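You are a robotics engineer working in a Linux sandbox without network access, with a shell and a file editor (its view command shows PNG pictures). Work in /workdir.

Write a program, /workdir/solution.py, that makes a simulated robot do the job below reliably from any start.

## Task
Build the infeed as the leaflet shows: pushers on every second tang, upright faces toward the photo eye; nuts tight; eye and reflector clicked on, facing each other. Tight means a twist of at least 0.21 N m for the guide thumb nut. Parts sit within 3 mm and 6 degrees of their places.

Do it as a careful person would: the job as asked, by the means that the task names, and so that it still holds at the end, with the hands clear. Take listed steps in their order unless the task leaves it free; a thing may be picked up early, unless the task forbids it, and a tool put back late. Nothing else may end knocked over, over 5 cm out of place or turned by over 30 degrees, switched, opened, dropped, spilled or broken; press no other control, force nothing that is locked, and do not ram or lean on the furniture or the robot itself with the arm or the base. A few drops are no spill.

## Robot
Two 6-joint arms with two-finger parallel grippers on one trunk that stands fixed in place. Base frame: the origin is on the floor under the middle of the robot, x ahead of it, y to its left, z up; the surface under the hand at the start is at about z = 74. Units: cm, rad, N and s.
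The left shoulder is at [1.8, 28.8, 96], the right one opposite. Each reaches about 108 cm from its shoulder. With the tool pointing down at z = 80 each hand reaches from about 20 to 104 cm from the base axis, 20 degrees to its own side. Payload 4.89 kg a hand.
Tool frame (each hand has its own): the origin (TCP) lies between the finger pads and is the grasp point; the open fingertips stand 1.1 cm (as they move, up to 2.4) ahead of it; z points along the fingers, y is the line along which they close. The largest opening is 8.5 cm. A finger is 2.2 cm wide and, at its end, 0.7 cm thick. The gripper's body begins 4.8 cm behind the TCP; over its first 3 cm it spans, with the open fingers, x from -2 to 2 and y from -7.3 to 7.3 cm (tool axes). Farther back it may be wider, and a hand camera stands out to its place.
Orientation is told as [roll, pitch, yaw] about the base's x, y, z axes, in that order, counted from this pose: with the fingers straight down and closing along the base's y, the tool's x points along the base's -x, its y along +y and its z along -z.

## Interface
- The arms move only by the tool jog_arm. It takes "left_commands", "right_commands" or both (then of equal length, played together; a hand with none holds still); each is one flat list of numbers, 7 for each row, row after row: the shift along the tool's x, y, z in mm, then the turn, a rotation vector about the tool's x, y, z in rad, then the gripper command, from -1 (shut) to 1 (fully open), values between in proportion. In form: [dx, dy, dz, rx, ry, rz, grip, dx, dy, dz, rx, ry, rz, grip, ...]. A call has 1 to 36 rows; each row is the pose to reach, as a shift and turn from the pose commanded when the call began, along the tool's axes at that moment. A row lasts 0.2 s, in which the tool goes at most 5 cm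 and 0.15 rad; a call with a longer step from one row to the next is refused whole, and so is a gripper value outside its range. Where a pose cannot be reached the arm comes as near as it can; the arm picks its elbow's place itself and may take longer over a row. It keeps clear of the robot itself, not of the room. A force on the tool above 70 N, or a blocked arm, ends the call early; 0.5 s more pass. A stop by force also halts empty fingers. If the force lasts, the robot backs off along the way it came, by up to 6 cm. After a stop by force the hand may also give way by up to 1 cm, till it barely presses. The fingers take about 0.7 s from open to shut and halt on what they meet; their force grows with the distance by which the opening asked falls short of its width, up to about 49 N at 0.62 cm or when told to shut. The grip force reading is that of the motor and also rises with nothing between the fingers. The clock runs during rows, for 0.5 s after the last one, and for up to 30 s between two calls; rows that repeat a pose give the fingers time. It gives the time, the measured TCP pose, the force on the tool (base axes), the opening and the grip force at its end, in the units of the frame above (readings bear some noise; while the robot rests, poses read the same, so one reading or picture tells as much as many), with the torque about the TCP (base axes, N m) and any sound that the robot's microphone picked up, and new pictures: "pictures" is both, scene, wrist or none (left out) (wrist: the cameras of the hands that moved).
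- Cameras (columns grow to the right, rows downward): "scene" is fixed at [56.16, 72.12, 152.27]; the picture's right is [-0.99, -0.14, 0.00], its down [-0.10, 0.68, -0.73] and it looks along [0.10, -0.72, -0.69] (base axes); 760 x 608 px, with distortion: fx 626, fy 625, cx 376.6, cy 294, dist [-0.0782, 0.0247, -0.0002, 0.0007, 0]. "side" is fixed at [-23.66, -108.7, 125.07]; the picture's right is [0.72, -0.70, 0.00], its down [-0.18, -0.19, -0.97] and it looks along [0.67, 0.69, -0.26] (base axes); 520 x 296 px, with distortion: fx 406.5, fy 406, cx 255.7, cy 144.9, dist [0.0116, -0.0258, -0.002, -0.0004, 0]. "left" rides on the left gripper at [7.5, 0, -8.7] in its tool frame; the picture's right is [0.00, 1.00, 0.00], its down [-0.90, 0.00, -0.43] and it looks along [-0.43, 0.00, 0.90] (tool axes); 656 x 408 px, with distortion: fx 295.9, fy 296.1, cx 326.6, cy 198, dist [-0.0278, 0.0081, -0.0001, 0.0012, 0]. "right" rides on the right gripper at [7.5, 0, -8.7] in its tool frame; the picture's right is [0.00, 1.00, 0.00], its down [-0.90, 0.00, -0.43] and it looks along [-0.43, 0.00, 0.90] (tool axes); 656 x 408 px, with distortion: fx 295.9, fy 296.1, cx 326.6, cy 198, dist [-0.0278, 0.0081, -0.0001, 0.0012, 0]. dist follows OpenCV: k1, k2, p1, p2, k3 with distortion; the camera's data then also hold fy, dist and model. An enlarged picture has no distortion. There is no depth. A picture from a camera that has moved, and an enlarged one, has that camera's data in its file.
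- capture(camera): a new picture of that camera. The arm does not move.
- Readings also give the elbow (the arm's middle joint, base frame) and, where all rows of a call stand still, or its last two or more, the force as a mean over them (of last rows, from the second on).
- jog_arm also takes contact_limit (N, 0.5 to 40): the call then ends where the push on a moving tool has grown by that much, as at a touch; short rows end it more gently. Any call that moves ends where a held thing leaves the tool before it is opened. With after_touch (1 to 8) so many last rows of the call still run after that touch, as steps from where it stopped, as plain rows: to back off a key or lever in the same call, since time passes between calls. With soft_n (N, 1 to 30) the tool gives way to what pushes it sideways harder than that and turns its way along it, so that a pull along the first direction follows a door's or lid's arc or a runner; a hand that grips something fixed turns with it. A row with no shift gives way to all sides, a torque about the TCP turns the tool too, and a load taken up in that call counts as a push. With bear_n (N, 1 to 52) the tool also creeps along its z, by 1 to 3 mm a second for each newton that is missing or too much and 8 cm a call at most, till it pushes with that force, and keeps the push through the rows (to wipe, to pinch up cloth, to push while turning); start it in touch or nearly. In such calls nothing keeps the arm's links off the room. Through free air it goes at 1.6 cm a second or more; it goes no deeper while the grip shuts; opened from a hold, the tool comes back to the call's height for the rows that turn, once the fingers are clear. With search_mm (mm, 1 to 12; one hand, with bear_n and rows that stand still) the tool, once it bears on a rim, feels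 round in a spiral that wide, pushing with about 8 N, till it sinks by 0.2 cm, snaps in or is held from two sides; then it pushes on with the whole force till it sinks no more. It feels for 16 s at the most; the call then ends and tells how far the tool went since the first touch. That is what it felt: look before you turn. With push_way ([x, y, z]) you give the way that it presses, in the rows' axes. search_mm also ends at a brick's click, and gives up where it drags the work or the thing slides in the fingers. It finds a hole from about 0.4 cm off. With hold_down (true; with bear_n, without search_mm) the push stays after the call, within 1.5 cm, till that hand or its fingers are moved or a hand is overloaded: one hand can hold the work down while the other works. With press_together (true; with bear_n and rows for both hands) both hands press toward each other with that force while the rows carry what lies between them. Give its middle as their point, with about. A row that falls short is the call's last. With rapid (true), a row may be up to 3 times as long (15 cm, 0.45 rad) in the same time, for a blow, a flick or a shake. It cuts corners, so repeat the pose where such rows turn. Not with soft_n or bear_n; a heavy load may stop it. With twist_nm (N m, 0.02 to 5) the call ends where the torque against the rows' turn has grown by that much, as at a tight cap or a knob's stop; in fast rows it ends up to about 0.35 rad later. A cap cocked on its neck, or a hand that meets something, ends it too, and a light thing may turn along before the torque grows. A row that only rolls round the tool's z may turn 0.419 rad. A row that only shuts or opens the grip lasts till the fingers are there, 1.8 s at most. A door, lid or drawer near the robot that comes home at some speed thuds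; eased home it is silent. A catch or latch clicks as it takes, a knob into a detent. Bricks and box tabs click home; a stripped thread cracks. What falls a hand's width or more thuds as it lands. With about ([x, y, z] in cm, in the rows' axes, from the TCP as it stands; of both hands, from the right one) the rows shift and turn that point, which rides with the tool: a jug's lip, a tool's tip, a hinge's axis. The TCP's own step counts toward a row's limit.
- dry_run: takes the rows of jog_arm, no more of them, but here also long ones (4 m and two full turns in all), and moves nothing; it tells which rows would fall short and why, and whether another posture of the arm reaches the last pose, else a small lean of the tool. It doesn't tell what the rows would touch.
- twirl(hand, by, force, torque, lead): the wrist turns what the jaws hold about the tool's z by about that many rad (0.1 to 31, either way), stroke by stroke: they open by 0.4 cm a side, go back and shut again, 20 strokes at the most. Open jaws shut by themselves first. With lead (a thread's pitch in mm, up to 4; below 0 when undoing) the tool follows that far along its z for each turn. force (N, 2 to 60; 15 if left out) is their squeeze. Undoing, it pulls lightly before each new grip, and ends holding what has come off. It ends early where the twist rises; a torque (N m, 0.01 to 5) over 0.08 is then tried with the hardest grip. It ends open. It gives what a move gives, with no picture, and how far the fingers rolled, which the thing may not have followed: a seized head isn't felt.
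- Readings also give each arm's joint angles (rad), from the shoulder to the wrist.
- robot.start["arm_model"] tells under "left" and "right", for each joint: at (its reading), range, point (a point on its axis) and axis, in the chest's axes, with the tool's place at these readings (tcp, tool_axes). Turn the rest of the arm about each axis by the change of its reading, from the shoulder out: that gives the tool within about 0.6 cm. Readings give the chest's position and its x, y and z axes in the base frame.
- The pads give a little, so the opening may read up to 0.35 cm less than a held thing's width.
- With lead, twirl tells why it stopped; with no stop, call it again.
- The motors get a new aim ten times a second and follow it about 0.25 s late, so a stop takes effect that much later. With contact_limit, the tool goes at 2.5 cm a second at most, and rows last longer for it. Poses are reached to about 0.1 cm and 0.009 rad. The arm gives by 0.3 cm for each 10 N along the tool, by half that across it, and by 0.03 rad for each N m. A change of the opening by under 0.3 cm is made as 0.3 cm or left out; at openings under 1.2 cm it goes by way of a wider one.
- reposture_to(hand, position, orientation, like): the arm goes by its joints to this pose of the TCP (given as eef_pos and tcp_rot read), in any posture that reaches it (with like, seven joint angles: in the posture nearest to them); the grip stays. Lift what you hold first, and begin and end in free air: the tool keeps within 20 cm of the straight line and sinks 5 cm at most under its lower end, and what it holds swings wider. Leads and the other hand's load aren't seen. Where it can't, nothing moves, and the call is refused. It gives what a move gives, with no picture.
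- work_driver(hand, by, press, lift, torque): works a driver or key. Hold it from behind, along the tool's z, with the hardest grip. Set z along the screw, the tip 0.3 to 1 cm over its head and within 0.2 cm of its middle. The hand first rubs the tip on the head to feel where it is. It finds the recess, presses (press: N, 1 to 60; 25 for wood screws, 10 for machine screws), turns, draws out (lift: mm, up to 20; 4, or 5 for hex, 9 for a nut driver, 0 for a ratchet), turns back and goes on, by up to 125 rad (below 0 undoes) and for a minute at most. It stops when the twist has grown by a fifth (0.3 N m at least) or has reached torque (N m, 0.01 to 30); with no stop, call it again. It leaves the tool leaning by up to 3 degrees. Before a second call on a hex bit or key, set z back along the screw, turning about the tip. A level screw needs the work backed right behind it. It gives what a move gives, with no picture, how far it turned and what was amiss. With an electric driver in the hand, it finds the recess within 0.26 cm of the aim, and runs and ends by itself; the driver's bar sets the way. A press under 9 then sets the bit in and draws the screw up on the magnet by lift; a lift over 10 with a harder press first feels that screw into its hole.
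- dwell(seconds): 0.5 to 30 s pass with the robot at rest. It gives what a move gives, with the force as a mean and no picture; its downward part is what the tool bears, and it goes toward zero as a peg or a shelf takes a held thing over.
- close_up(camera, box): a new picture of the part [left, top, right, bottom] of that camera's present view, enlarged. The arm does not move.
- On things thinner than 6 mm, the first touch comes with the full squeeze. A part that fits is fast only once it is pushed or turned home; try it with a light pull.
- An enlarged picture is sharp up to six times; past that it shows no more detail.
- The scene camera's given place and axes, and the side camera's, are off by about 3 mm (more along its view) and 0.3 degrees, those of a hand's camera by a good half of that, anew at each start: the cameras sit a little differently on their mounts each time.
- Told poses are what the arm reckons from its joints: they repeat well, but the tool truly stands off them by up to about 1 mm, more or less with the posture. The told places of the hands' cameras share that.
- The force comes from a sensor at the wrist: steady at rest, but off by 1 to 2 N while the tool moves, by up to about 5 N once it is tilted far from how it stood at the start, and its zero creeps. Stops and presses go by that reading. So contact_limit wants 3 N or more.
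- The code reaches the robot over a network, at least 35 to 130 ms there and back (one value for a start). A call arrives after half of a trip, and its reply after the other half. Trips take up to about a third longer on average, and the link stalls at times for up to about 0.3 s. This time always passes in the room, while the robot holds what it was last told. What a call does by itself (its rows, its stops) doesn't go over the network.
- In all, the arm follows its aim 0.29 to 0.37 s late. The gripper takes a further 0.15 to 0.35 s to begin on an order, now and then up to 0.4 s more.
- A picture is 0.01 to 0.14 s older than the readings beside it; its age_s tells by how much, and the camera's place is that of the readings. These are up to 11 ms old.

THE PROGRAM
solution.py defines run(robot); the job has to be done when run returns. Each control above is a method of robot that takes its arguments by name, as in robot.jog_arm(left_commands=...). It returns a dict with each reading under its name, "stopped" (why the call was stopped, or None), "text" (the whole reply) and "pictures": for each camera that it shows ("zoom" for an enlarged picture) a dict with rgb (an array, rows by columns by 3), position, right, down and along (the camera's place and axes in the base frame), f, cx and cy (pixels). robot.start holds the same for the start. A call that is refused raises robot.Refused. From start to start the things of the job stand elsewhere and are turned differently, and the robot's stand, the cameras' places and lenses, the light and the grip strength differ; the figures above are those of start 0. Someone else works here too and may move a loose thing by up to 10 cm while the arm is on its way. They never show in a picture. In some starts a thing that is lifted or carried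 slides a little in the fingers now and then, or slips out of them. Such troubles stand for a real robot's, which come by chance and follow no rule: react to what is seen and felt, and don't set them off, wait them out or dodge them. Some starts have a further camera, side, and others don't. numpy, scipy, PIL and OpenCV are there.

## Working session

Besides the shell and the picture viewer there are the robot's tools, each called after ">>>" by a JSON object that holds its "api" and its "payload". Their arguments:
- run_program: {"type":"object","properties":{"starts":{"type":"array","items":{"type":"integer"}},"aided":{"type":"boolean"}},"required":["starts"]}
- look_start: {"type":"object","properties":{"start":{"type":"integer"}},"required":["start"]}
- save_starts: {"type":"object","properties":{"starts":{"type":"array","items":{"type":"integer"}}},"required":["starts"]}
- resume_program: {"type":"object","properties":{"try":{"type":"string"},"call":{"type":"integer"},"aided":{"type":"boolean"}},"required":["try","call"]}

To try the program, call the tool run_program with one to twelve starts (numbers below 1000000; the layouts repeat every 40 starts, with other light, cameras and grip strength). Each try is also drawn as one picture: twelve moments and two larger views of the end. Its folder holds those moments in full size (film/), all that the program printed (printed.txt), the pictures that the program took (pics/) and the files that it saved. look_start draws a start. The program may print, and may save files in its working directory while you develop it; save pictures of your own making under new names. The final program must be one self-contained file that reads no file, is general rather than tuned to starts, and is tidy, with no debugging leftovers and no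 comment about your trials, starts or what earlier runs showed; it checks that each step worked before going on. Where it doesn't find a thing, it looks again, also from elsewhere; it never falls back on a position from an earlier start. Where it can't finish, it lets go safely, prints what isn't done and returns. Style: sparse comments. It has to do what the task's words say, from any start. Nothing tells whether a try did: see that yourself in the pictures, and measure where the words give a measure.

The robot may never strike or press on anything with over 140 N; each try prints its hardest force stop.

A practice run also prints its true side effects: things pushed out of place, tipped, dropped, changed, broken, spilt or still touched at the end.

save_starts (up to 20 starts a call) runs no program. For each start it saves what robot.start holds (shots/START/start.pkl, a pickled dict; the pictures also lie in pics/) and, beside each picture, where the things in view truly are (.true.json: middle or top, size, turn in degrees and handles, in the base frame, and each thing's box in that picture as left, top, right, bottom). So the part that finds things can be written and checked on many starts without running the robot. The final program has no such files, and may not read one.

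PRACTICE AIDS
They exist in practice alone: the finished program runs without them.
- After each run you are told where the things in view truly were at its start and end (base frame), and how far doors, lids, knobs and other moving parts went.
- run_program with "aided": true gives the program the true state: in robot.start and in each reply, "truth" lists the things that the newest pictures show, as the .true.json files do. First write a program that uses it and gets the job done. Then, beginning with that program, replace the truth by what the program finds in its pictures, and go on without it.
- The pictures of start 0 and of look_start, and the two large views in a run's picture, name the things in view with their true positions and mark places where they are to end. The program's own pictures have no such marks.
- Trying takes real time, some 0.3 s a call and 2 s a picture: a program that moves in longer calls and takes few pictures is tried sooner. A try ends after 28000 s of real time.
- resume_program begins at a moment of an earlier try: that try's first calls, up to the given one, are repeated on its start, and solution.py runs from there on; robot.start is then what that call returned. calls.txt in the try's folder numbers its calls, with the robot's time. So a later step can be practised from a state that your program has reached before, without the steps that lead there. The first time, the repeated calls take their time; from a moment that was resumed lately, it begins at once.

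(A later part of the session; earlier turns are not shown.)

```bash
cd /workdir && ls -la . dev tmp runs && wc -l dev/*.py && cat runs/010_start0/printed.txt
```

```text
.:
total 108
drwxr-xr-x  8 agent agent  4096 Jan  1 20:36 .
drwxr-xr-x 22 root  root   4096 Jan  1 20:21 ..
drwxr-xr-x  2 agent agent  4096 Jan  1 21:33 dev
drwxr-xr-x  2 agent agent  4096 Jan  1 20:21 pics
drwxr-xr-x 26 agent agent  4096 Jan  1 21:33 runs
drwxr-xr-x 42 agent agent  4096 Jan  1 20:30 shots
-rw-r--r--  1 agent agent 74597 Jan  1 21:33 solution.py
drwxr-xr-x  3 agent agent  4096 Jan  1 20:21 start0
drwxr-xr-x  2 agent agent  4096 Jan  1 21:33 tmp

dev:
total 116
drwxr-xr-x 2 agent agent  4096 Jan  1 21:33 .
drwxr-xr-x 8 agent agent  4096 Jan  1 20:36 ..
-rw-r--r-- 1 agent agent  1636 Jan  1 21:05 a_geom.py
-rw-r--r-- 1 agent agent  4251 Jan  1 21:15 b_shape.py
-rw-r--r-- 1 agent agent  2340 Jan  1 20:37 base0.py
-rw-r--r-- 1 agent agent  6292 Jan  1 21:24 c_parts.py
-rw-r--r-- 1 agent agent  1965 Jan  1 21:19 d_kin.py
-rw-r--r-- 1 agent agent 10112 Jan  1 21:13 e_fit.py
-rw-r--r-- 1 agent agent 16652 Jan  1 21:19 f_scene.py
-rw-r--r-- 1 agent agent  4293 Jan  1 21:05 g_robot.py
-rw-r--r-- 1 agent agent 12954 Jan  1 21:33 h_plan.py
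-rw-r--r-- 1 agent agent 12886 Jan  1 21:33 i_task.py
-rw-r--r-- 1 agent agent  2171 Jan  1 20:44 x_explore.py
-rw-r--r-- 1 agent agent  3556 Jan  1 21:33 z_debug.py

runs:
total 104
drwxr-xr-x 26 agent agent 4096 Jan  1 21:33 .
drwxr-xr-x  8 agent agent 4096 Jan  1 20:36 ..
drwxr-xr-x  3 agent agent 4096 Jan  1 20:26 002_start1
drwxr-xr-x  4 agent agent 4096 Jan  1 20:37 004_start0
drwxr-xr-x  4 agent agent 4096 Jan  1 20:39 005_start0
drwxr-xr-x  4 agent agent 4096 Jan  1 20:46 006_start0
drwxr-xr-x  4 agent agent 4096 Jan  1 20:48 007_start0
drwxr-xr-x  4 agent agent 4096 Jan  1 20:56 008_start16
drwxr-xr-x  4 agent agent 4096 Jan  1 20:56 008_start17
drwxr-xr-x  4 agent agent 4096 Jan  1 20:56 008_start19
drwxr-xr-x  4 agent agent 4096 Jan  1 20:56 008_start25
drwxr-xr-x  4 agent agent 4096 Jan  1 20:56 008_start27
drwxr-xr-x  4 agent agent 4096 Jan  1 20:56 008_start5
drwxr-xr-x  4 agent agent 4096 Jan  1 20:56 008_start6
drwxr-xr-x  4 agent agent 4096 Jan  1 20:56 008_start9
drwxr-xr-x  4 agent agent 4096 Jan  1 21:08 009_start13
drwxr-xr-x  4 agent agent 4096 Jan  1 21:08 009_start16
drwxr-xr-x  4 agent agent 4096 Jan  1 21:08 009_start17
drwxr-xr-x  4 agent agent 4096 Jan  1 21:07 009_start19
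drwxr-xr-x  4 agent agent 4096 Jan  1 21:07 009_start25
drwxr-xr-x  4 agent agent 4096 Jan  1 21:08 009_start27
drwxr-xr-x  4 agent agent 4096 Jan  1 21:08 009_start32
drwxr-xr-x  4 agent agent 4096 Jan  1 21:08 009_start5
drwxr-xr-x  4 agent agent 4096 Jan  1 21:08 009_start6
drwxr-xr-x  4 agent agent 4096 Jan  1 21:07 009_start9
drwxr-xr-x  4 agent agent 4096 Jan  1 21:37 010_start0

tmp:
total 23332
drwxr-xr-x 2 agent agent    4096 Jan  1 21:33 .
drwxr-xr-x 8 agent agent    4096 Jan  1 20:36 ..
-rw-r--r-- 1 agent agent 1089346 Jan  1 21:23 a.png
-rw-r--r-- 1 agent agent 2467153 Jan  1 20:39 b.png
-rw-r--r-- 1 agent agent 2572453 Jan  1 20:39 c.png
-rw-r--r-- 1 agent agent     879 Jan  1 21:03 cal.py
-rw-r--r-- 1 agent agent    2542 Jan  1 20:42 conv.pkl
-rw-r--r-- 1 agent agent    1376 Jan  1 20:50 convfit.pkl
-rw-r--r-- 1 agent agent    1450 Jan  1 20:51 convfit2.pkl
-rw-r--r-- 1 agent agent    1588 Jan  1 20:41 convrange.py
-rw-r--r-- 1 agent agent     714 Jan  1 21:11 crop.py
-rw-r--r-- 1 agent agent     731 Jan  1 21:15 d2.py
-rw-r--r-- 1 agent agent     827 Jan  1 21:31 d3.py
-rw-r--r-- 1 agent agent     604 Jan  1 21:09 det.py
-rw-r--r-- 1 agent agent    4509 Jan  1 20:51 dims.py
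-rw-r--r-- 1 agent agent    3083 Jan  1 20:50 dims2.py
-rw-r--r-- 1 agent agent    1315 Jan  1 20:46 g.py
-rw-r--r-- 1 agent agent     754 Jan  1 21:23 g2.py
-rw-r--r-- 1 agent agent     774 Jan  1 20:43 k.py
-rw-r--r-- 1 agent agent  228867 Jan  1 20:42 lay.png
-rw-r--r-- 1 agent agent 2808167 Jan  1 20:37 leafm.png
-rw-r--r-- 1 agent agent    2190 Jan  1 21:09 lib.py
-rw-r--r-- 1 agent agent 2891391 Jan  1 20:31 m0.png
-rw-r--r-- 1 agent agent 3015362 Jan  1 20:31 m16.png
-rw-r--r-- 1 agent agent 2974421 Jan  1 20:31 m24.png
-rw-r--r-- 1 agent agent 2868522 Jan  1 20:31 m32.png
-rw-r--r-- 1 agent agent 2829511 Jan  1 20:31 m8.png
-rwxr-xr-x 1 agent agent     102 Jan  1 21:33 mk.sh
-rw-r--r-- 1 agent agent     677 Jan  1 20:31 mont.py
-rw-r--r-- 1 agent agent    1991 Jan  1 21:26 o1
-rw-r--r-- 1 agent agent    2208 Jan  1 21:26 o2
-rw-r--r-- 1 agent agent    1229 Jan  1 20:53 orth.py
-rw-r--r-- 1 agent agent     952 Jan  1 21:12 ortho.py
-rw-r--r-- 1 agent agent    2662 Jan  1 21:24 plan.py
-rw-r--r-- 1 agent agent    1179 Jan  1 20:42 plot.py
-rw-r--r-- 1 agent agent    1631 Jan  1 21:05 run_survey.py
-rw-r--r-- 1 agent agent     317 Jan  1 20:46 show.py
-rw-r--r-- 1 agent agent     813 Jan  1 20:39 tile.py
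-rw-r--r-- 1 agent agent     709 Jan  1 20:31 tr.py
-rw-r--r-- 1 agent agent     579 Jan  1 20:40 tri.py
   77 dev/a_geom.py
   82 dev/b_shape.py
   48 dev/base0.py
  131 dev/c_parts.py
   41 dev/d_kin.py
  199 dev/e_fit.py
  297 dev/f_scene.py
   97 dev/g_robot.py
  241 dev/h_plan.py
  276 dev/i_task.py
   39 dev/x_explore.py
   59 dev/z_debug.py
 1587 total
#33 t45 MOVE pusher left [ 61.2  -15.41  76.28] s1.12 -> [74.01  0.5  78.18] final w1.6 open3.2 lean 0,0 slide [0. 0. 0.] cost 0.0
     fit inspect pusher v[19, 18] d[-0.06  0.06  0.  ] r[0. 0. 0.] s0.86 n174
   #39 grip 0.0 -> gap 1.61 49.1 F [-1.1 -0.5  0.3]
     fit sight_in_hand pusher v[21] d[-0.09 -0.03  0.  ] r[ 0.  0. -0.] s0.80 n39
     fit sight_in_hand pusher v[21] d[-0.34 -0.03  0.  ] r[-0.  8. -0.] s0.96 n25
     fit line_up conveyor v[20] d[ 0.   -0.03  0.02] r[0. 0. 0.] s0.80 n402
     fit sight_in_hand pusher v[23] d[-0.02  0.04 -0.  ] r[0. 0. 0.] s0.94 n25
     fit sight_in_hand pusher v[23] d[0.21 0.04 0.01] r[ 0.  -7.3  0. ] s0.90 n38
     fit line_up conveyor v[22] d[-0.02 -0.03  0.04] r[0. 0. 0.] s0.81 n393
     fit sight_in_hand pusher v[25] d[-0.01 -0.08  0.  ] r[0. 0. 0.] s0.85 n25
     fit sight_in_hand pusher v[25] d[ 0.08 -0.07 -0.39] r[-0.   3.5 -0. ] s0.93 n23
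     fit line_up conveyor v[24] d[ 0.01 -0.03  0.  ] r[0. 0. 0.] s0.85 n334
   #51 jog_arm {'contact_limit': 8} tcp [73.94 -0.1  83.84] F [ 1.  -0.9  2.1] gap 1.61 stopped="stopped in row 4 (left hand): the force on the tool changed by as much as was asked; the commanded pose now lies on the row's line, as far along as the tool got" left joints allow a turn about the tool's z of: [5.061, -1.047] | stopped in row 4 (left hand): the force on the tool changed by as much as was asked; the commanded pose now lies on the row's line, as far along as the tool got
LEFT 2.0917744088447705
   #52 grip 3.2 -> gap 3.2 0.0 F [ 1.  -0.7  1.7]
#53 t78 MOVE pusher left [58.34 -8.98 76.28] s1.04 -> [74.    8.12 78.18] final w1.6 open3.2 lean 0,0 slide [0. 0. 0.] cost 0.0
     fit inspect pusher v[27, 26] d[0.02 0.   0.  ] r[ 0.   0.  -0.2] s0.84 n180
   #59 grip 0.0 -> gap 1.61 48.9 F [-0.8 -0.9  0.1]
     fit sight_in_hand pusher v[29] d[-0.11 -0.01  0.  ] r[-0. -0. -0.] s0.85 n40
     fit sight_in_hand pusher v[29] d[-0.35 -0.01  0.11] r[0.  6.9 0. ] s0.94 n27
     fit line_up conveyor v[28] d[ 0.    0.01 -0.02] r[0. 0. 0.] s0.58 n374
     fit sight_in_hand pusher v[31] d[-0.03  0.01 -0.  ] r[-0.  0. -0.] s0.94 n25
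     fit sight_in_hand pusher v[31] d[ 0.16  0.01 -0.14] r[ 0.  -3.5 -0. ] s0.96 n27
     fit line_up conveyor v[30] d[ 0.   -0.02  0.03] r[0. 0. 0.] s0.63 n381
     fit sight_in_hand pusher v[33] d[ 0.04 -0.03 -0.  ] r[-0. -0. -0.] s0.89 n25
     fit sight_in_hand pusher v[33] d[ 0.27 -0.03 -0.32] r[ 0.  -2.1 -0. ] s0.94 n27
     fit line_up conveyor v[32] d[ 0.02 -0.05  0.03] r[0. 0. 0.] s0.55 n318
   #71 jog_arm {'contact_limit': 8} tcp [74.    7.74 82.67] F [ 0.9 -2.7  1. ] gap 1.61 stopped="stopped in row 11 (left hand): the force on the tool changed by as much as was asked; the commanded pose now lies on the row's line, as far along as the tool got" left joints allow a turn about the tool's z of: [4.887, -1.047] | stopped in row 11 (left hand): the force on the tool changed by as much as was asked; the commanded pose now lies on the row's line, as far along as the tool got
LEFT 0.6838641138311203
   #72 grip 3.2 -> gap 3.2 0.1 F [-0.4 -0.1  0.8]
#73 t107 MOVE pusher left [57.02  7.76 76.28] s1.09 -> [ 74.01 -14.74  78.18] final w1.6 open3.2 lean 0,0 slide [0. 0. 0.] cost 0.0
     fit inspect pusher v[35, 34] d[ 0.03 -0.03  0.  ] r[0. 0. 0.] s0.81 n178
   #80 grip 0.0 -> gap 1.61 49.1 F [-0.3 -1.  -0.1]
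     fit sight_in_hand pusher v[37] d[-0.06  0.02  0.  ] r[-0.  0. -0.] s0.82 n39
     fit sight_in_hand pusher v[37] d[-0.17  0.02 -0.09] r[-0.   5.1 -0. ] s0.95 n27
     fit line_up conveyor v[36] d[-0.01 -0.03  0.02] r[0. 0. 0.] s0.73 n430
     fit sight_in_hand pusher v[39] d[ 0.03 -0.02  0.  ] r[0. 0. 0.] s0.95 n27
     fit sight_in_hand pusher v[39] d[-0.06 -0.02  0.13] r[-0.   1.2 -0. ] s0.96 n27
     fit line_up conveyor v[38] d[-0.02 -0.05  0.03] r[0. 0. 0.] s0.73 n467
     fit sight_in_hand pusher v[41] d[-0.06 -0.04  0.  ] r[ 0. -0.  0.] s0.85 n27
     fit sight_in_hand pusher v[41] d[ 0.07 -0.04 -0.35] r[-0.   1.2 -0. ] s0.95 n29
     fit line_up conveyor v[40] d[-0.02 -0.02  0.02] r[0. 0. 0.] s0.76 n386
   #93 jog_arm {'contact_limit': 8} tcp [ 73.96 -15.19  82.89] F [ 0.2 -3.1  0.8] gap 1.61 stopped="stopped in row 9 (left hand): the force on the tool changed by as much as was asked; the commanded pose now lies on the row's line, as far along as the tool got" left joints allow a turn about the tool's z of: [5.061, -0.873] | stopped in row 9 (left hand): the force on the tool changed by as much as was asked; the commanded pose now lies on the row's line, as far along as the tool got
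LEFT 1.1191972809894537
   #94 grip 3.2 -> gap 3.2 0.1 F [-0.7 -0.4  0. ]
#95 t146 MOVE pusher right [62.65 -3.71 76.28] s1.12 -> [74.01 -7.12 78.18] final w1.6 open3.2 lean 0,0 slide [0. 0. 0.] cost 0.0
     fit inspect pusher v[43, 42] d[ 0.04 -0.    0.  ] r[0.  0.  0.4] s0.82 n208
   #102 grip 0.0 -> gap 1.61 49.2 F [0.4 0.  0.5]
     fit sight_in_hand pusher v[45] d[ 0.05 -0.05 -0.  ] r[-0.  0.  0.] s0.87 n50
     fit sight_in_hand pusher v[45] d[-0.03 -0.06  0.16] r[0.  0.2 0. ] s0.89 n41
     fit line_up conveyor v[44] d[-0.04 -0.06 -0.09] r[0. 0. 0.] s0.75 n351
     fit sight_in_hand pusher v[47] d[-0.04  0.02  0.  ] r[-0.  0.  0.] s0.87 n42
     fit sight_in_hand pusher v[47] d[-0.1   0.02  0.1 ] r[ 0.   0.6 -0. ] s0.88 n41
     fit line_up conveyor v[46] d[-0.04 -0.    0.  ] r[0. 0. 0.] s0.80 n322
     fit sight_in_hand pusher v[49] d[ 0.02 -0.   -0.  ] r[-0.  0.  0.] s0.84 n42
     fit sight_in_hand pusher v[49] d[ 0.3   0.04 -0.47] r[-0.  -1.5 -0. ] s0.82 n54
     fit line_up conveyor v[48] d[-0.06 -0.   -0.  ] r[0. 0. 0.] s0.81 n253
LEFT 0.06631330015018477
   #115 grip 3.2 -> gap 3.2 0.0 F [ 0.4 -0.3  0.2]
#116 t180 MOVE wear strip right [70.23 20.17 74.59] s1.08 -> [70.51 -3.31 78.4 ] final w4.8 open6.4 lean 0,0 slide [0. 0. 0.] cost 0.0
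     fit inspect wear strip v[51, 50] d[ 0.03 -0.07  0.  ] r[0.  0.  0.2] s0.74 n340
   #122 grip 0.0 -> gap 4.81 48.6 F [ 0.2  0.5 -0.1]
     fit sight_in_hand wear strip v[52] d[ 0.08 -0.04  0.  ] r[ 0.   0.  -0.1] s0.83 n72
     fit sight_in_hand wear strip v[52] d[ 0.07 -0.06 -0.02] r[0.  0.3 0. ] s0.85 n72
     fit line_up conveyor v[52] d[ 0.06  0.   -0.02] r[0. 0. 0.] s0.68 n128
     fit sight_in_hand wear strip v[53] d[-0.  0. -0.] r[-0.  -0.  -0.1] s0.85 n72
     fit sight_in_hand wear strip v[53] d[-0.   -0.    0.01] r[-0.   0.2 -0. ] s0.84 n72
     fit line_up conveyor v[53] d[ 0.05  0.01 -0.03] r[0. 0. 0.] s0.81 n143
     fit sight_in_hand wear strip v[54] d[-0.    0.03 -0.  ] r[0. 0. 0.] s0.82 n72
     fit sight_in_hand wear strip v[54] d[-0.    0.03  0.02] r[ 0.   0.4 -0. ] s0.82 n71
     fit line_up conveyor v[54] d[ 0.04 -0.02 -0.03] r[0. 0. 0.] s0.73 n175
LEFT -0.06074370805693263
   #132 grip 6.4 -> gap 6.45 0.0 F [0.8 0.7 0.6]
#133 t204 MOVE wear strip left [77.68 31.42 74.59] s1.07 -> [77.51 -3.31 78.4 ] final w4.8 open6.4 lean 0,0 slide [0. 0. 0.] cost 0.0
     fit inspect wear strip v[56, 55] d[ 0.05 -0.1   0.  ] r[0.  0.  0.1] s0.71 n338
   #140 grip 0.0 -> gap 0.0 38.3 F [-0.2 -0.5  0. ]
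Not done: the wear strip is not held as it should be
real time 217 cpu 14
```

```bash
cd /workdir && cat dev/a_geom.py dev/b_shape.py dev/c_parts.py dev/d_kin.py
```

```text
"""Builds the infeed: pushers, wear strips, side guides, thumb nuts, photo eye and reflector.

Lengths are in cm, poses are 4 x 4 matrices in the base frame.
"""
import functools
import itertools

import cv2
import numpy as np
from scipy import ndimage
from scipy.spatial import ConvexHull
from scipy.spatial.transform import Rotation

HANDS = ("left", "right")
X, Y, Z = np.eye(3)
TOOL_DOWN = np.diag([-1.0, 1.0, -1.0])
TABLE = 74.0
OPEN = 8.5


# ---------------------------------------------------------------- geometry

def rot(vector):
    return cv2.Rodrigues(np.asarray(vector, float))[0]


def rotvec(matrix):
    return Rotation.from_matrix(matrix[:3, :3]).as_rotvec()


def pose(place=(0, 0, 0), turn=None):
    T = np.eye(4)
    T[:3, 3] = place
    if turn is not None:
        T[:3, :3] = turn
    return T


def inv(T):
    return pose(-T[:3, :3].T @ T[:3, 3], T[:3, :3].T)


def apply(T, points):
    return np.asarray(points, float) @ T[:3, :3].T + T[:3, 3]


def shifted(T, by):
    return pose(T[:3, 3] + by, T[:3, :3])


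def unit(v):
    return v / (np.linalg.norm(v, axis=-1, keepdims=True) + 1e-12)


def wrap(angle):
    return (angle + np.pi) % (2 * np.pi) - np.pi


def heading(v):
    return np.arctan2(v[1], v[0])


def lean_between(a, b):
    """Rotation vector of the shortest turn from direction a to direction b."""
    axis = np.cross(a, b)
    return unit(axis) * np.arctan2(np.linalg.norm(axis), a @ b)


def tool_turn(yaw, lean=(0, 0, 0)):
    return rot(lean) @ rot(Z * yaw) @ TOOL_DOWN


def yaw_and_lean(T):
    lean = lean_between(-Z, T[:3, 2])
    return heading(-(rot(-lean) @ T[:3, 0])), lean


# ---------------------------------------------------------------- shapes

class Shape:
    """Convex prisms with points sampled along their edges."""

    def __init__(self, spacing):
        self.spacing = spacing
        self.planes, self.boxes, self.solids, self.samples = [], [], [], []

    def edge(self, a, b, face, other, weight, outline_only=False):
        length = np.linalg.norm(b - a)
        count, weight = int(length / self.spacing + 0.637) or 1, weight * (0.3 if length > 20 else 1)
        for t in (np.arange(count) + 0.5) / count:
            self.samples.append([*(a + t * (b - a)), *unit(b - a), *face, *other, weight, outline_only])

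    def prism(self, outline, low, high, frame=np.eye(4), weight=1.0, smooth=False, open_foot=False):
        outline = np.asarray(outline, float)
        foot, top = (apply(frame, np.c_[outline, np.full(len(outline), z)]) for z in (low, high))
        up = frame[:3, 2]
        sides = unit(np.cross(np.roll(foot, -1, 0) - foot, up))
        for i in range(len(outline) if weight else 0):
            self.edge(top[i - 1], top[i], up, sides[i - 1], weight)
            self.edge(foot[i], top[i], sides[i - 1], sides[i], weight, smooth)
            if not open_foot:
                self.edge(foot[i - 1], foot[i], -up, sides[i - 1], weight)
        normals = np.vstack([sides, up, -up])
        self.planes.append(np.c_[normals, np.sum(normals * np.vstack([foot, top[0], foot[0]]), 1)])
        self.solids.append(np.vstack([foot, top]))
        least, most = np.r_[outline.min(0), low], np.r_[outline.max(0), high]
        self.boxes.append((frame @ pose((least + most) / 2), (most - least) / 2))
        return self

    def box(self, xs, ys, zs, **options):
        (x0, x1), (y0, y1) = sorted(xs), sorted(ys)
        return self.prism([(x0, y0), (x1, y0), (x1, y1), (x0, y1)], *zs, **options)

    def rod(self, x, y, radius, zs, sides=24, **options):
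        turns = np.arange(sides) * 2 * np.pi / sides
        self.prism(np.c_[np.cos(turns), np.sin(turns)] * radius + [x, y], *zs, smooth=True, **options)
        if radius > 1:
            frame, half = self.boxes.pop()
            self.boxes += [(frame @ pose(turn=rot(Z * k * np.pi / 4)), half * [1, 0.41, 1]) for k in range(4)]
        return self

    def mark(self, corners, normal, weight=1.0):
        corners = np.asarray(corners, float)
        for a, b in zip(np.roll(corners, 1, 0), corners):
            self.edge(a, b, normal, normal, weight)
        return self

    def ring(self, centre, radius, normal=Z, weight=1.0):
        turns = np.arange(24) * np.pi / 12
        return self.mark(np.c_[np.cos(turns), np.sin(turns), 0 * turns] * radius + centre, normal, weight)

    def done(self):
        table = np.array(self.samples).reshape(-1, 14)
        self.points, self.tangents, self.faces, self.others = (table[:, i:i + 3] for i in (0, 3, 6, 9))
        self.weights, self.outline_only = table[:, 12], table[:, 13] > 0
        self.corners = np.vstack(self.solids)
        self.middle = (self.corners.min(0) + self.corners.max(0)) / 2
        self.radius = np.linalg.norm(self.corners - self.middle, axis=1).max()
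        self.frames = np.array([frame for frame, _ in self.boxes])
        self.halves = np.array([half for _, half in self.boxes])
        return self

    def hits(self, T, eye, points, grow=0.0):
        """For each solid and each ray from the eye through a point: where it enters, as a share of the way there."""
        eye, points = apply(inv(T), eye), apply(inv(T), points)
        entries = np.full((len(self.planes), len(points)), np.inf)
        rays = points - eye
        near = np.linalg.norm(np.cross(unit(rays), self.middle - eye), axis=1) < self.radius + 2 * grow
        for entry, planes in zip(entries, self.planes if near.any() else ()):
            rate = rays[near] @ planes[:, :3].T
            t = (planes[:, 3] + grow - planes[:, :3] @ eye) / np.where(rate == 0, 1e-12, rate)
            enter = np.maximum(np.where(rate < 0, t, -np.inf).max(1), 0)
            entry[near] = np.where(enter < np.where(rate >= 0, t, np.inf).min(1), enter, np.inf)
        return entries

    def hides(self, T, eye, points, grow=0.0):
        return self.hits(T, eye, points, grow).min(0) < 1


# ---------------------------------------------------------------- the kit
# Conveyor frame: origin on the deck at the middle tang, x toward the photo eye, y toward the eye's side.
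# Part frames: origin under the socket or between the holes, z up as built, x the way the part faces.

DECK = 4.4
TANG_PITCH = 3.81
STUD = np.array([8.5, 3.5, 2.6])
PEG = np.array([16.2, 4.0, 2.5])
ACROSS_Y = pose(turn=rot(X * np.pi / 2))
ALONG_X = pose(turn=np.column_stack([Y, Z, X]))
HALF_TURN = pose(turn=rot(Z * np.pi))
SIGNS = ((1, 1), (-1, 1), (-1, -1), (1, -1))


def rectangle(x, y, z, half_x, half_y):
    return [(x + i * half_x, y + j * half_y, z) for i, j in SIGNS]


def conveyor_shape():
    shape = Shape(0.25)
    for side in (1, -1):
        y = side * PEG[1]
        shape.box((-14.42, 17.9), (side * 1.03, side * 5.97), (-2.5, 0), weight=0.4)
        shape.box((PEG[0] - 1.07, PEG[0] + 1.07), (y - 1.08, y + 1.08), (0, 1.26))
        shape.box((PEG[0] - 0.42, PEG[0] + 0.42), (y - 0.42, y + 0.42), (1.26, PEG[2] - 0.1), weight=0)
        shape.mark(rectangle(PEG[0], y, PEG[2], 0.3, 0.3), Z, 2)
    for i, j in SIGNS:
        shape.rod(i * STUD[0], j * STUD[1], 0.4, (0, STUD[2] - 0.1), sides=8, weight=0)
        shape.ring(STUD * [i, j, 1], 0.3)
    for x in np.arange(-3, 4) * TANG_PITCH:
        shape.mark(rectangle(x, 0, -0.22, 1.19, 0.8), Z)
        shape.box((x - 0.5, x + 0.5), (-0.2, 0.2), (-0.22, 1.22), weight=0.5)
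        shape.mark(rectangle(x, 0, 1.41, 0.4, 0.1), Z)
    shape.box((-14.4, 17.9), (-1.03, 1.03), (-2.5, -0.3), weight=0)
    for x in (-10.9, 14.4):
        shape.box((x - 1.5, x + 1.5), (-5.5, 5.5), (-DECK, -2.5), weight=0)
        shape.box((x - 1.5, x + 1.5), (-8.6, 8.6), (-DECK, 0.4 - DECK), weight=0)
        for y in (-7.3, 7.3):
            shape.rod(x, y, 0.8, (-DECK, 1.1 - DECK), sides=8, weight=0)
    return shape.done()


def leaflet_shape():
    sheet = pose((0, -9.4, 0.2), rot(-X * 0.5))
    shape = Shape(1.0).box((-21, 21), (0, 0.2), (0, 30), frame=sheet)
    shape.box((-21, 21), (-9.2, 9.65), (0, 0.3), weight=0)
    return shape.box((-15, 15), (0.3, 10), (6, 28), frame=sheet, weight=0).done()


def finger_reach(gap):
    """How far the fingertips stand ahead of the TCP."""
    return np.sqrt(5.75 ** 2 - (gap / 2 - 0.565) ** 2) - 3.33


@functools.lru_cache(maxsize=None)
def gripper_shape(gap, whole=True):
    tip, inner = finger_reach(gap), gap / 2
    shape = Shape(1.0)
    stairs = ((1.1, 0, 0.72, 0, 1), (1.1, 0, 1.38, 0.7, 4), (1.9, 0, 2.0, 3.9, 4.6), (1.9, 1, 3.3, 4.5, 5.6),
              (1.9, 2, min(4.7, 7.3 - inner), 5.6, 7.3))
    for side, (wide, within, without, near, far) in itertools.product((1, -1), stairs):
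        shape.box((-wide, wide), (side * max(inner - within, 0), side * (inner + without)), (tip - far, tip - near),
                  weight=0)
    shape.box((-2, 2), (-6.1 - 0.14 * gap, 6.1 + 0.14 * gap), (-9.5, -4.8), weight=0)
    if whole:
        shape.box((-5.6, 3.8), (-4.3, 4.3), (-21, -7.8), weight=0)
        shape.box((-6.5, 6.5), (-6.5, 6.5), (-30, -18), weight=0)
        shape.box((3.8, 9.8), (-2.2, 2.2), (-12.2, -8.9), weight=0)
    return shape.done()


class Kind:
    """One sort of part.

    paint, painted: its telling colour, and which of its solids have it.
    grips: closing axis, width, a point between the faces, and how far past it the fingertips go.
    rests: the direction that points down as it may lie, and how many turns it then is from upright.
    """

    def __init__(self, name, shape, paint, painted, grips, rests, twins=(), turned=False):
        self.name, self.shape, self.paint, self.painted, self.grips = name, shape.done(), paint, painted, grips
        self.twins, self.turned = [np.eye(4), *twins], turned
        self.long = self.shape.radius > 10
        self.rests = [(unit(np.array(down, float)), turns) for down, turns in rests]

    def lying(self, down, place, yaw):
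        """Its pose on the table with its middle over `place`."""
        turn = rot(Z * yaw) @ (rot(lean_between(down, -Z)) if down[2] < 0.999 else rot(X * np.pi))
        middle = turn @ self.shape.middle
        return pose((place[0] - middle[0], place[1] - middle[1], TABLE - (self.shape.corners @ turn[2]).min()), turn)

    def rest(self, T):
        return max(self.rests, key=lambda rest: -rest[0] @ T[2, :3])


CONVEYOR, LEAFLET = conveyor_shape(), leaflet_shape()
PUSHER = Kind(
    "pusher",
    Shape(0.15).prism([(-1.08, 0), (1.08, 0), (1.08, 4.56), (0.49, 4.56), (-1.08, 2.12)], -0.79, 0.79, ACROSS_Y),
    "warm", [0], [(Y, 1.6, (0, 0, 2.1), 0.5), (X, 2.2, (0, 0, 1.2), 0.7)],
    [(-Z, 0), (Y, 1), (-Y, 1), (X, 1), (-X, 1), ((-2.44, 0, 1.57), 2)])
STRIP = Kind(
    "wear strip",
    Shape(0.3).box((-13.48, 13.48), (-2.39, 2.39), (0, 1.19)).ring((8.5, 0, 1.19), 0.6).ring((-8.5, 0, 1.19), 0.6),
    "green", [0], [(Y, 4.8, (0, 0, 0.6), 0.3)], [(-Z, 0)], [HALF_TURN])
GUIDE = Kind(
    "side guide",
    Shape(0.3).box((-13.5, 13.5), (-1.25, 1.37), (0, 0.37)).box((-13.5, 13.5), (1.37, 1.74), (0, 2.05))
    .ring((8.5, 0, 0.37), 0.5).ring((-8.5, 0, 0.37), 0.5),
    "pale", [0, 1], [(Y, 0.4, (0, 1.555, 1.3), 0.55)], [(-Z, 0)])
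NUT = Kind(
    "thumb nut",
    Shape(0.15).rod(0, 0, 1.39, (2.15, 3.18)).rod(0, 0, 0.79, (0, 2.15)).ring((0, 0, 3.18), 0.48),
    "dark", [0, 1], [(Y, 2.8, (0, 0, 2.65), 0.55)], [(-Z, 0), ((2.15, 0, -0.6), 1), (X, 1), (Z, 2)], turned=True)
EYE = Kind(
    "photo eye",
    Shape(0.15).box((-1.19, 1.19), (-1.18, 1.18), (0, 3.59)).rod(0, 2.35, 0.72, (1.19, 1.6), frame=ALONG_X, weight=2)
    .rod(0, 2.57, 0.36, (-1.98, -1.19), frame=ALONG_X, weight=2).mark(rectangle(0, 0, 0, 0.56, 0.56), -Z, 2),
    "blue", [0],
    [(Y, 2.4, (0, 0, 2.0), 0.6), (X, 3.6, (-0.19, 0, 2.5), 0.6), (Z, 3.6, (0, 0, 1.8), 0.6)],
    [(Y, 1), (-Y, 1), (-Z, 0), (Z, 2), ((1.63, 0, -0.41), 1), ((-2.21, 0, -0.79), 1)])
REFLECTOR = Kind(
    "reflector",
    Shape(0.15).box((-0.88, 0.88), (-1.19, 1.19), (0, 3.59)).box((0.88, 1.23), (-0.99, 0.99), (1.21, 3.38), weight=2)
    .mark(rectangle(0, 0, 0, 0.56, 0.56), -Z, 2),
    "warm", [1],
    [(Y, 2.4, (0, 0, 2.0), 0.6), (X, 2.15, (0.18, 0, 2.3), 0.6), (Z, 3.6, (0, 0, 1.8), 0.6)],
    [(-X, 1), (-Z, 0), (Y, 1), (-Y, 1), (X, 1), (Z, 2)])
KIT = {PUSHER: 4, STRIP: 2, GUIDE: 2, NUT: 4, EYE: 1, REFLECTOR: 1}


# ---------------------------------------------------------------- arm kinematics

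class Kinematics:
    """Closed-form reach and wrist angle of one arm, in its elbow-up posture."""

    def __init__(self, start, hand):
        model = start["arm_model"][hand]
        point = np.array(model["point"]) + start["chest position"]
        axis = np.array(model["axis"])
        tcp = np.array(model["tcp"]) + start["chest position"]
        tool = np.array(model["tool_axes"])
        across = axis[1]

        def span(a, b):
            return np.linalg.norm(np.cross(a - b, across))

        self.base = point[0]
        self.side = (point[5] - point[0]) @ across
        self.upper, self.fore = span(point[3], point[1]), span(point[4], point[3])
        self.link = abs((point[6] - point[5]) @ axis[5])
        self.length = (tcp - point[5]) @ tool[2]
        self.limit = model["range"][6][1]

    def solve(self, T):
        """For one pose or a stack: spare reach in cm, the wrist's roll from its middle, and its bend from straight."""
        x, y, z, place = np.moveaxis(T[..., :3, :], -1, 0)
        centre = place - self.length * z - self.base
        radius = np.maximum(np.linalg.norm(centre[..., :2], axis=-1), abs(self.side) + 1e-6)
        swing = np.arctan2(centre[..., 1], centre[..., 0]) - np.arcsin(self.side / radius)
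        across = np.stack([-np.sin(swing), np.cos(swing), 0 * swing], -1)
        ahead = np.cross(z, across)
        stretch = np.linalg.norm(centre - self.link * unit(ahead) - self.side * across, axis=-1)
        roll = np.arctan2(np.sum(ahead * y, -1), -np.sum(ahead * x, -1))
        return np.minimum(self.upper + self.fore - stretch, stretch - 25), -roll, np.linalg.norm(ahead, axis=-1)

    def spare(self, T):
        """Spare reach in cm; negative where the arm cannot take the pose."""
        spare, roll, bend = self.solve(T)
        return np.where((np.abs(roll) < self.limit - 0.15) & (bend > 0.4), spare, -10.0)
```

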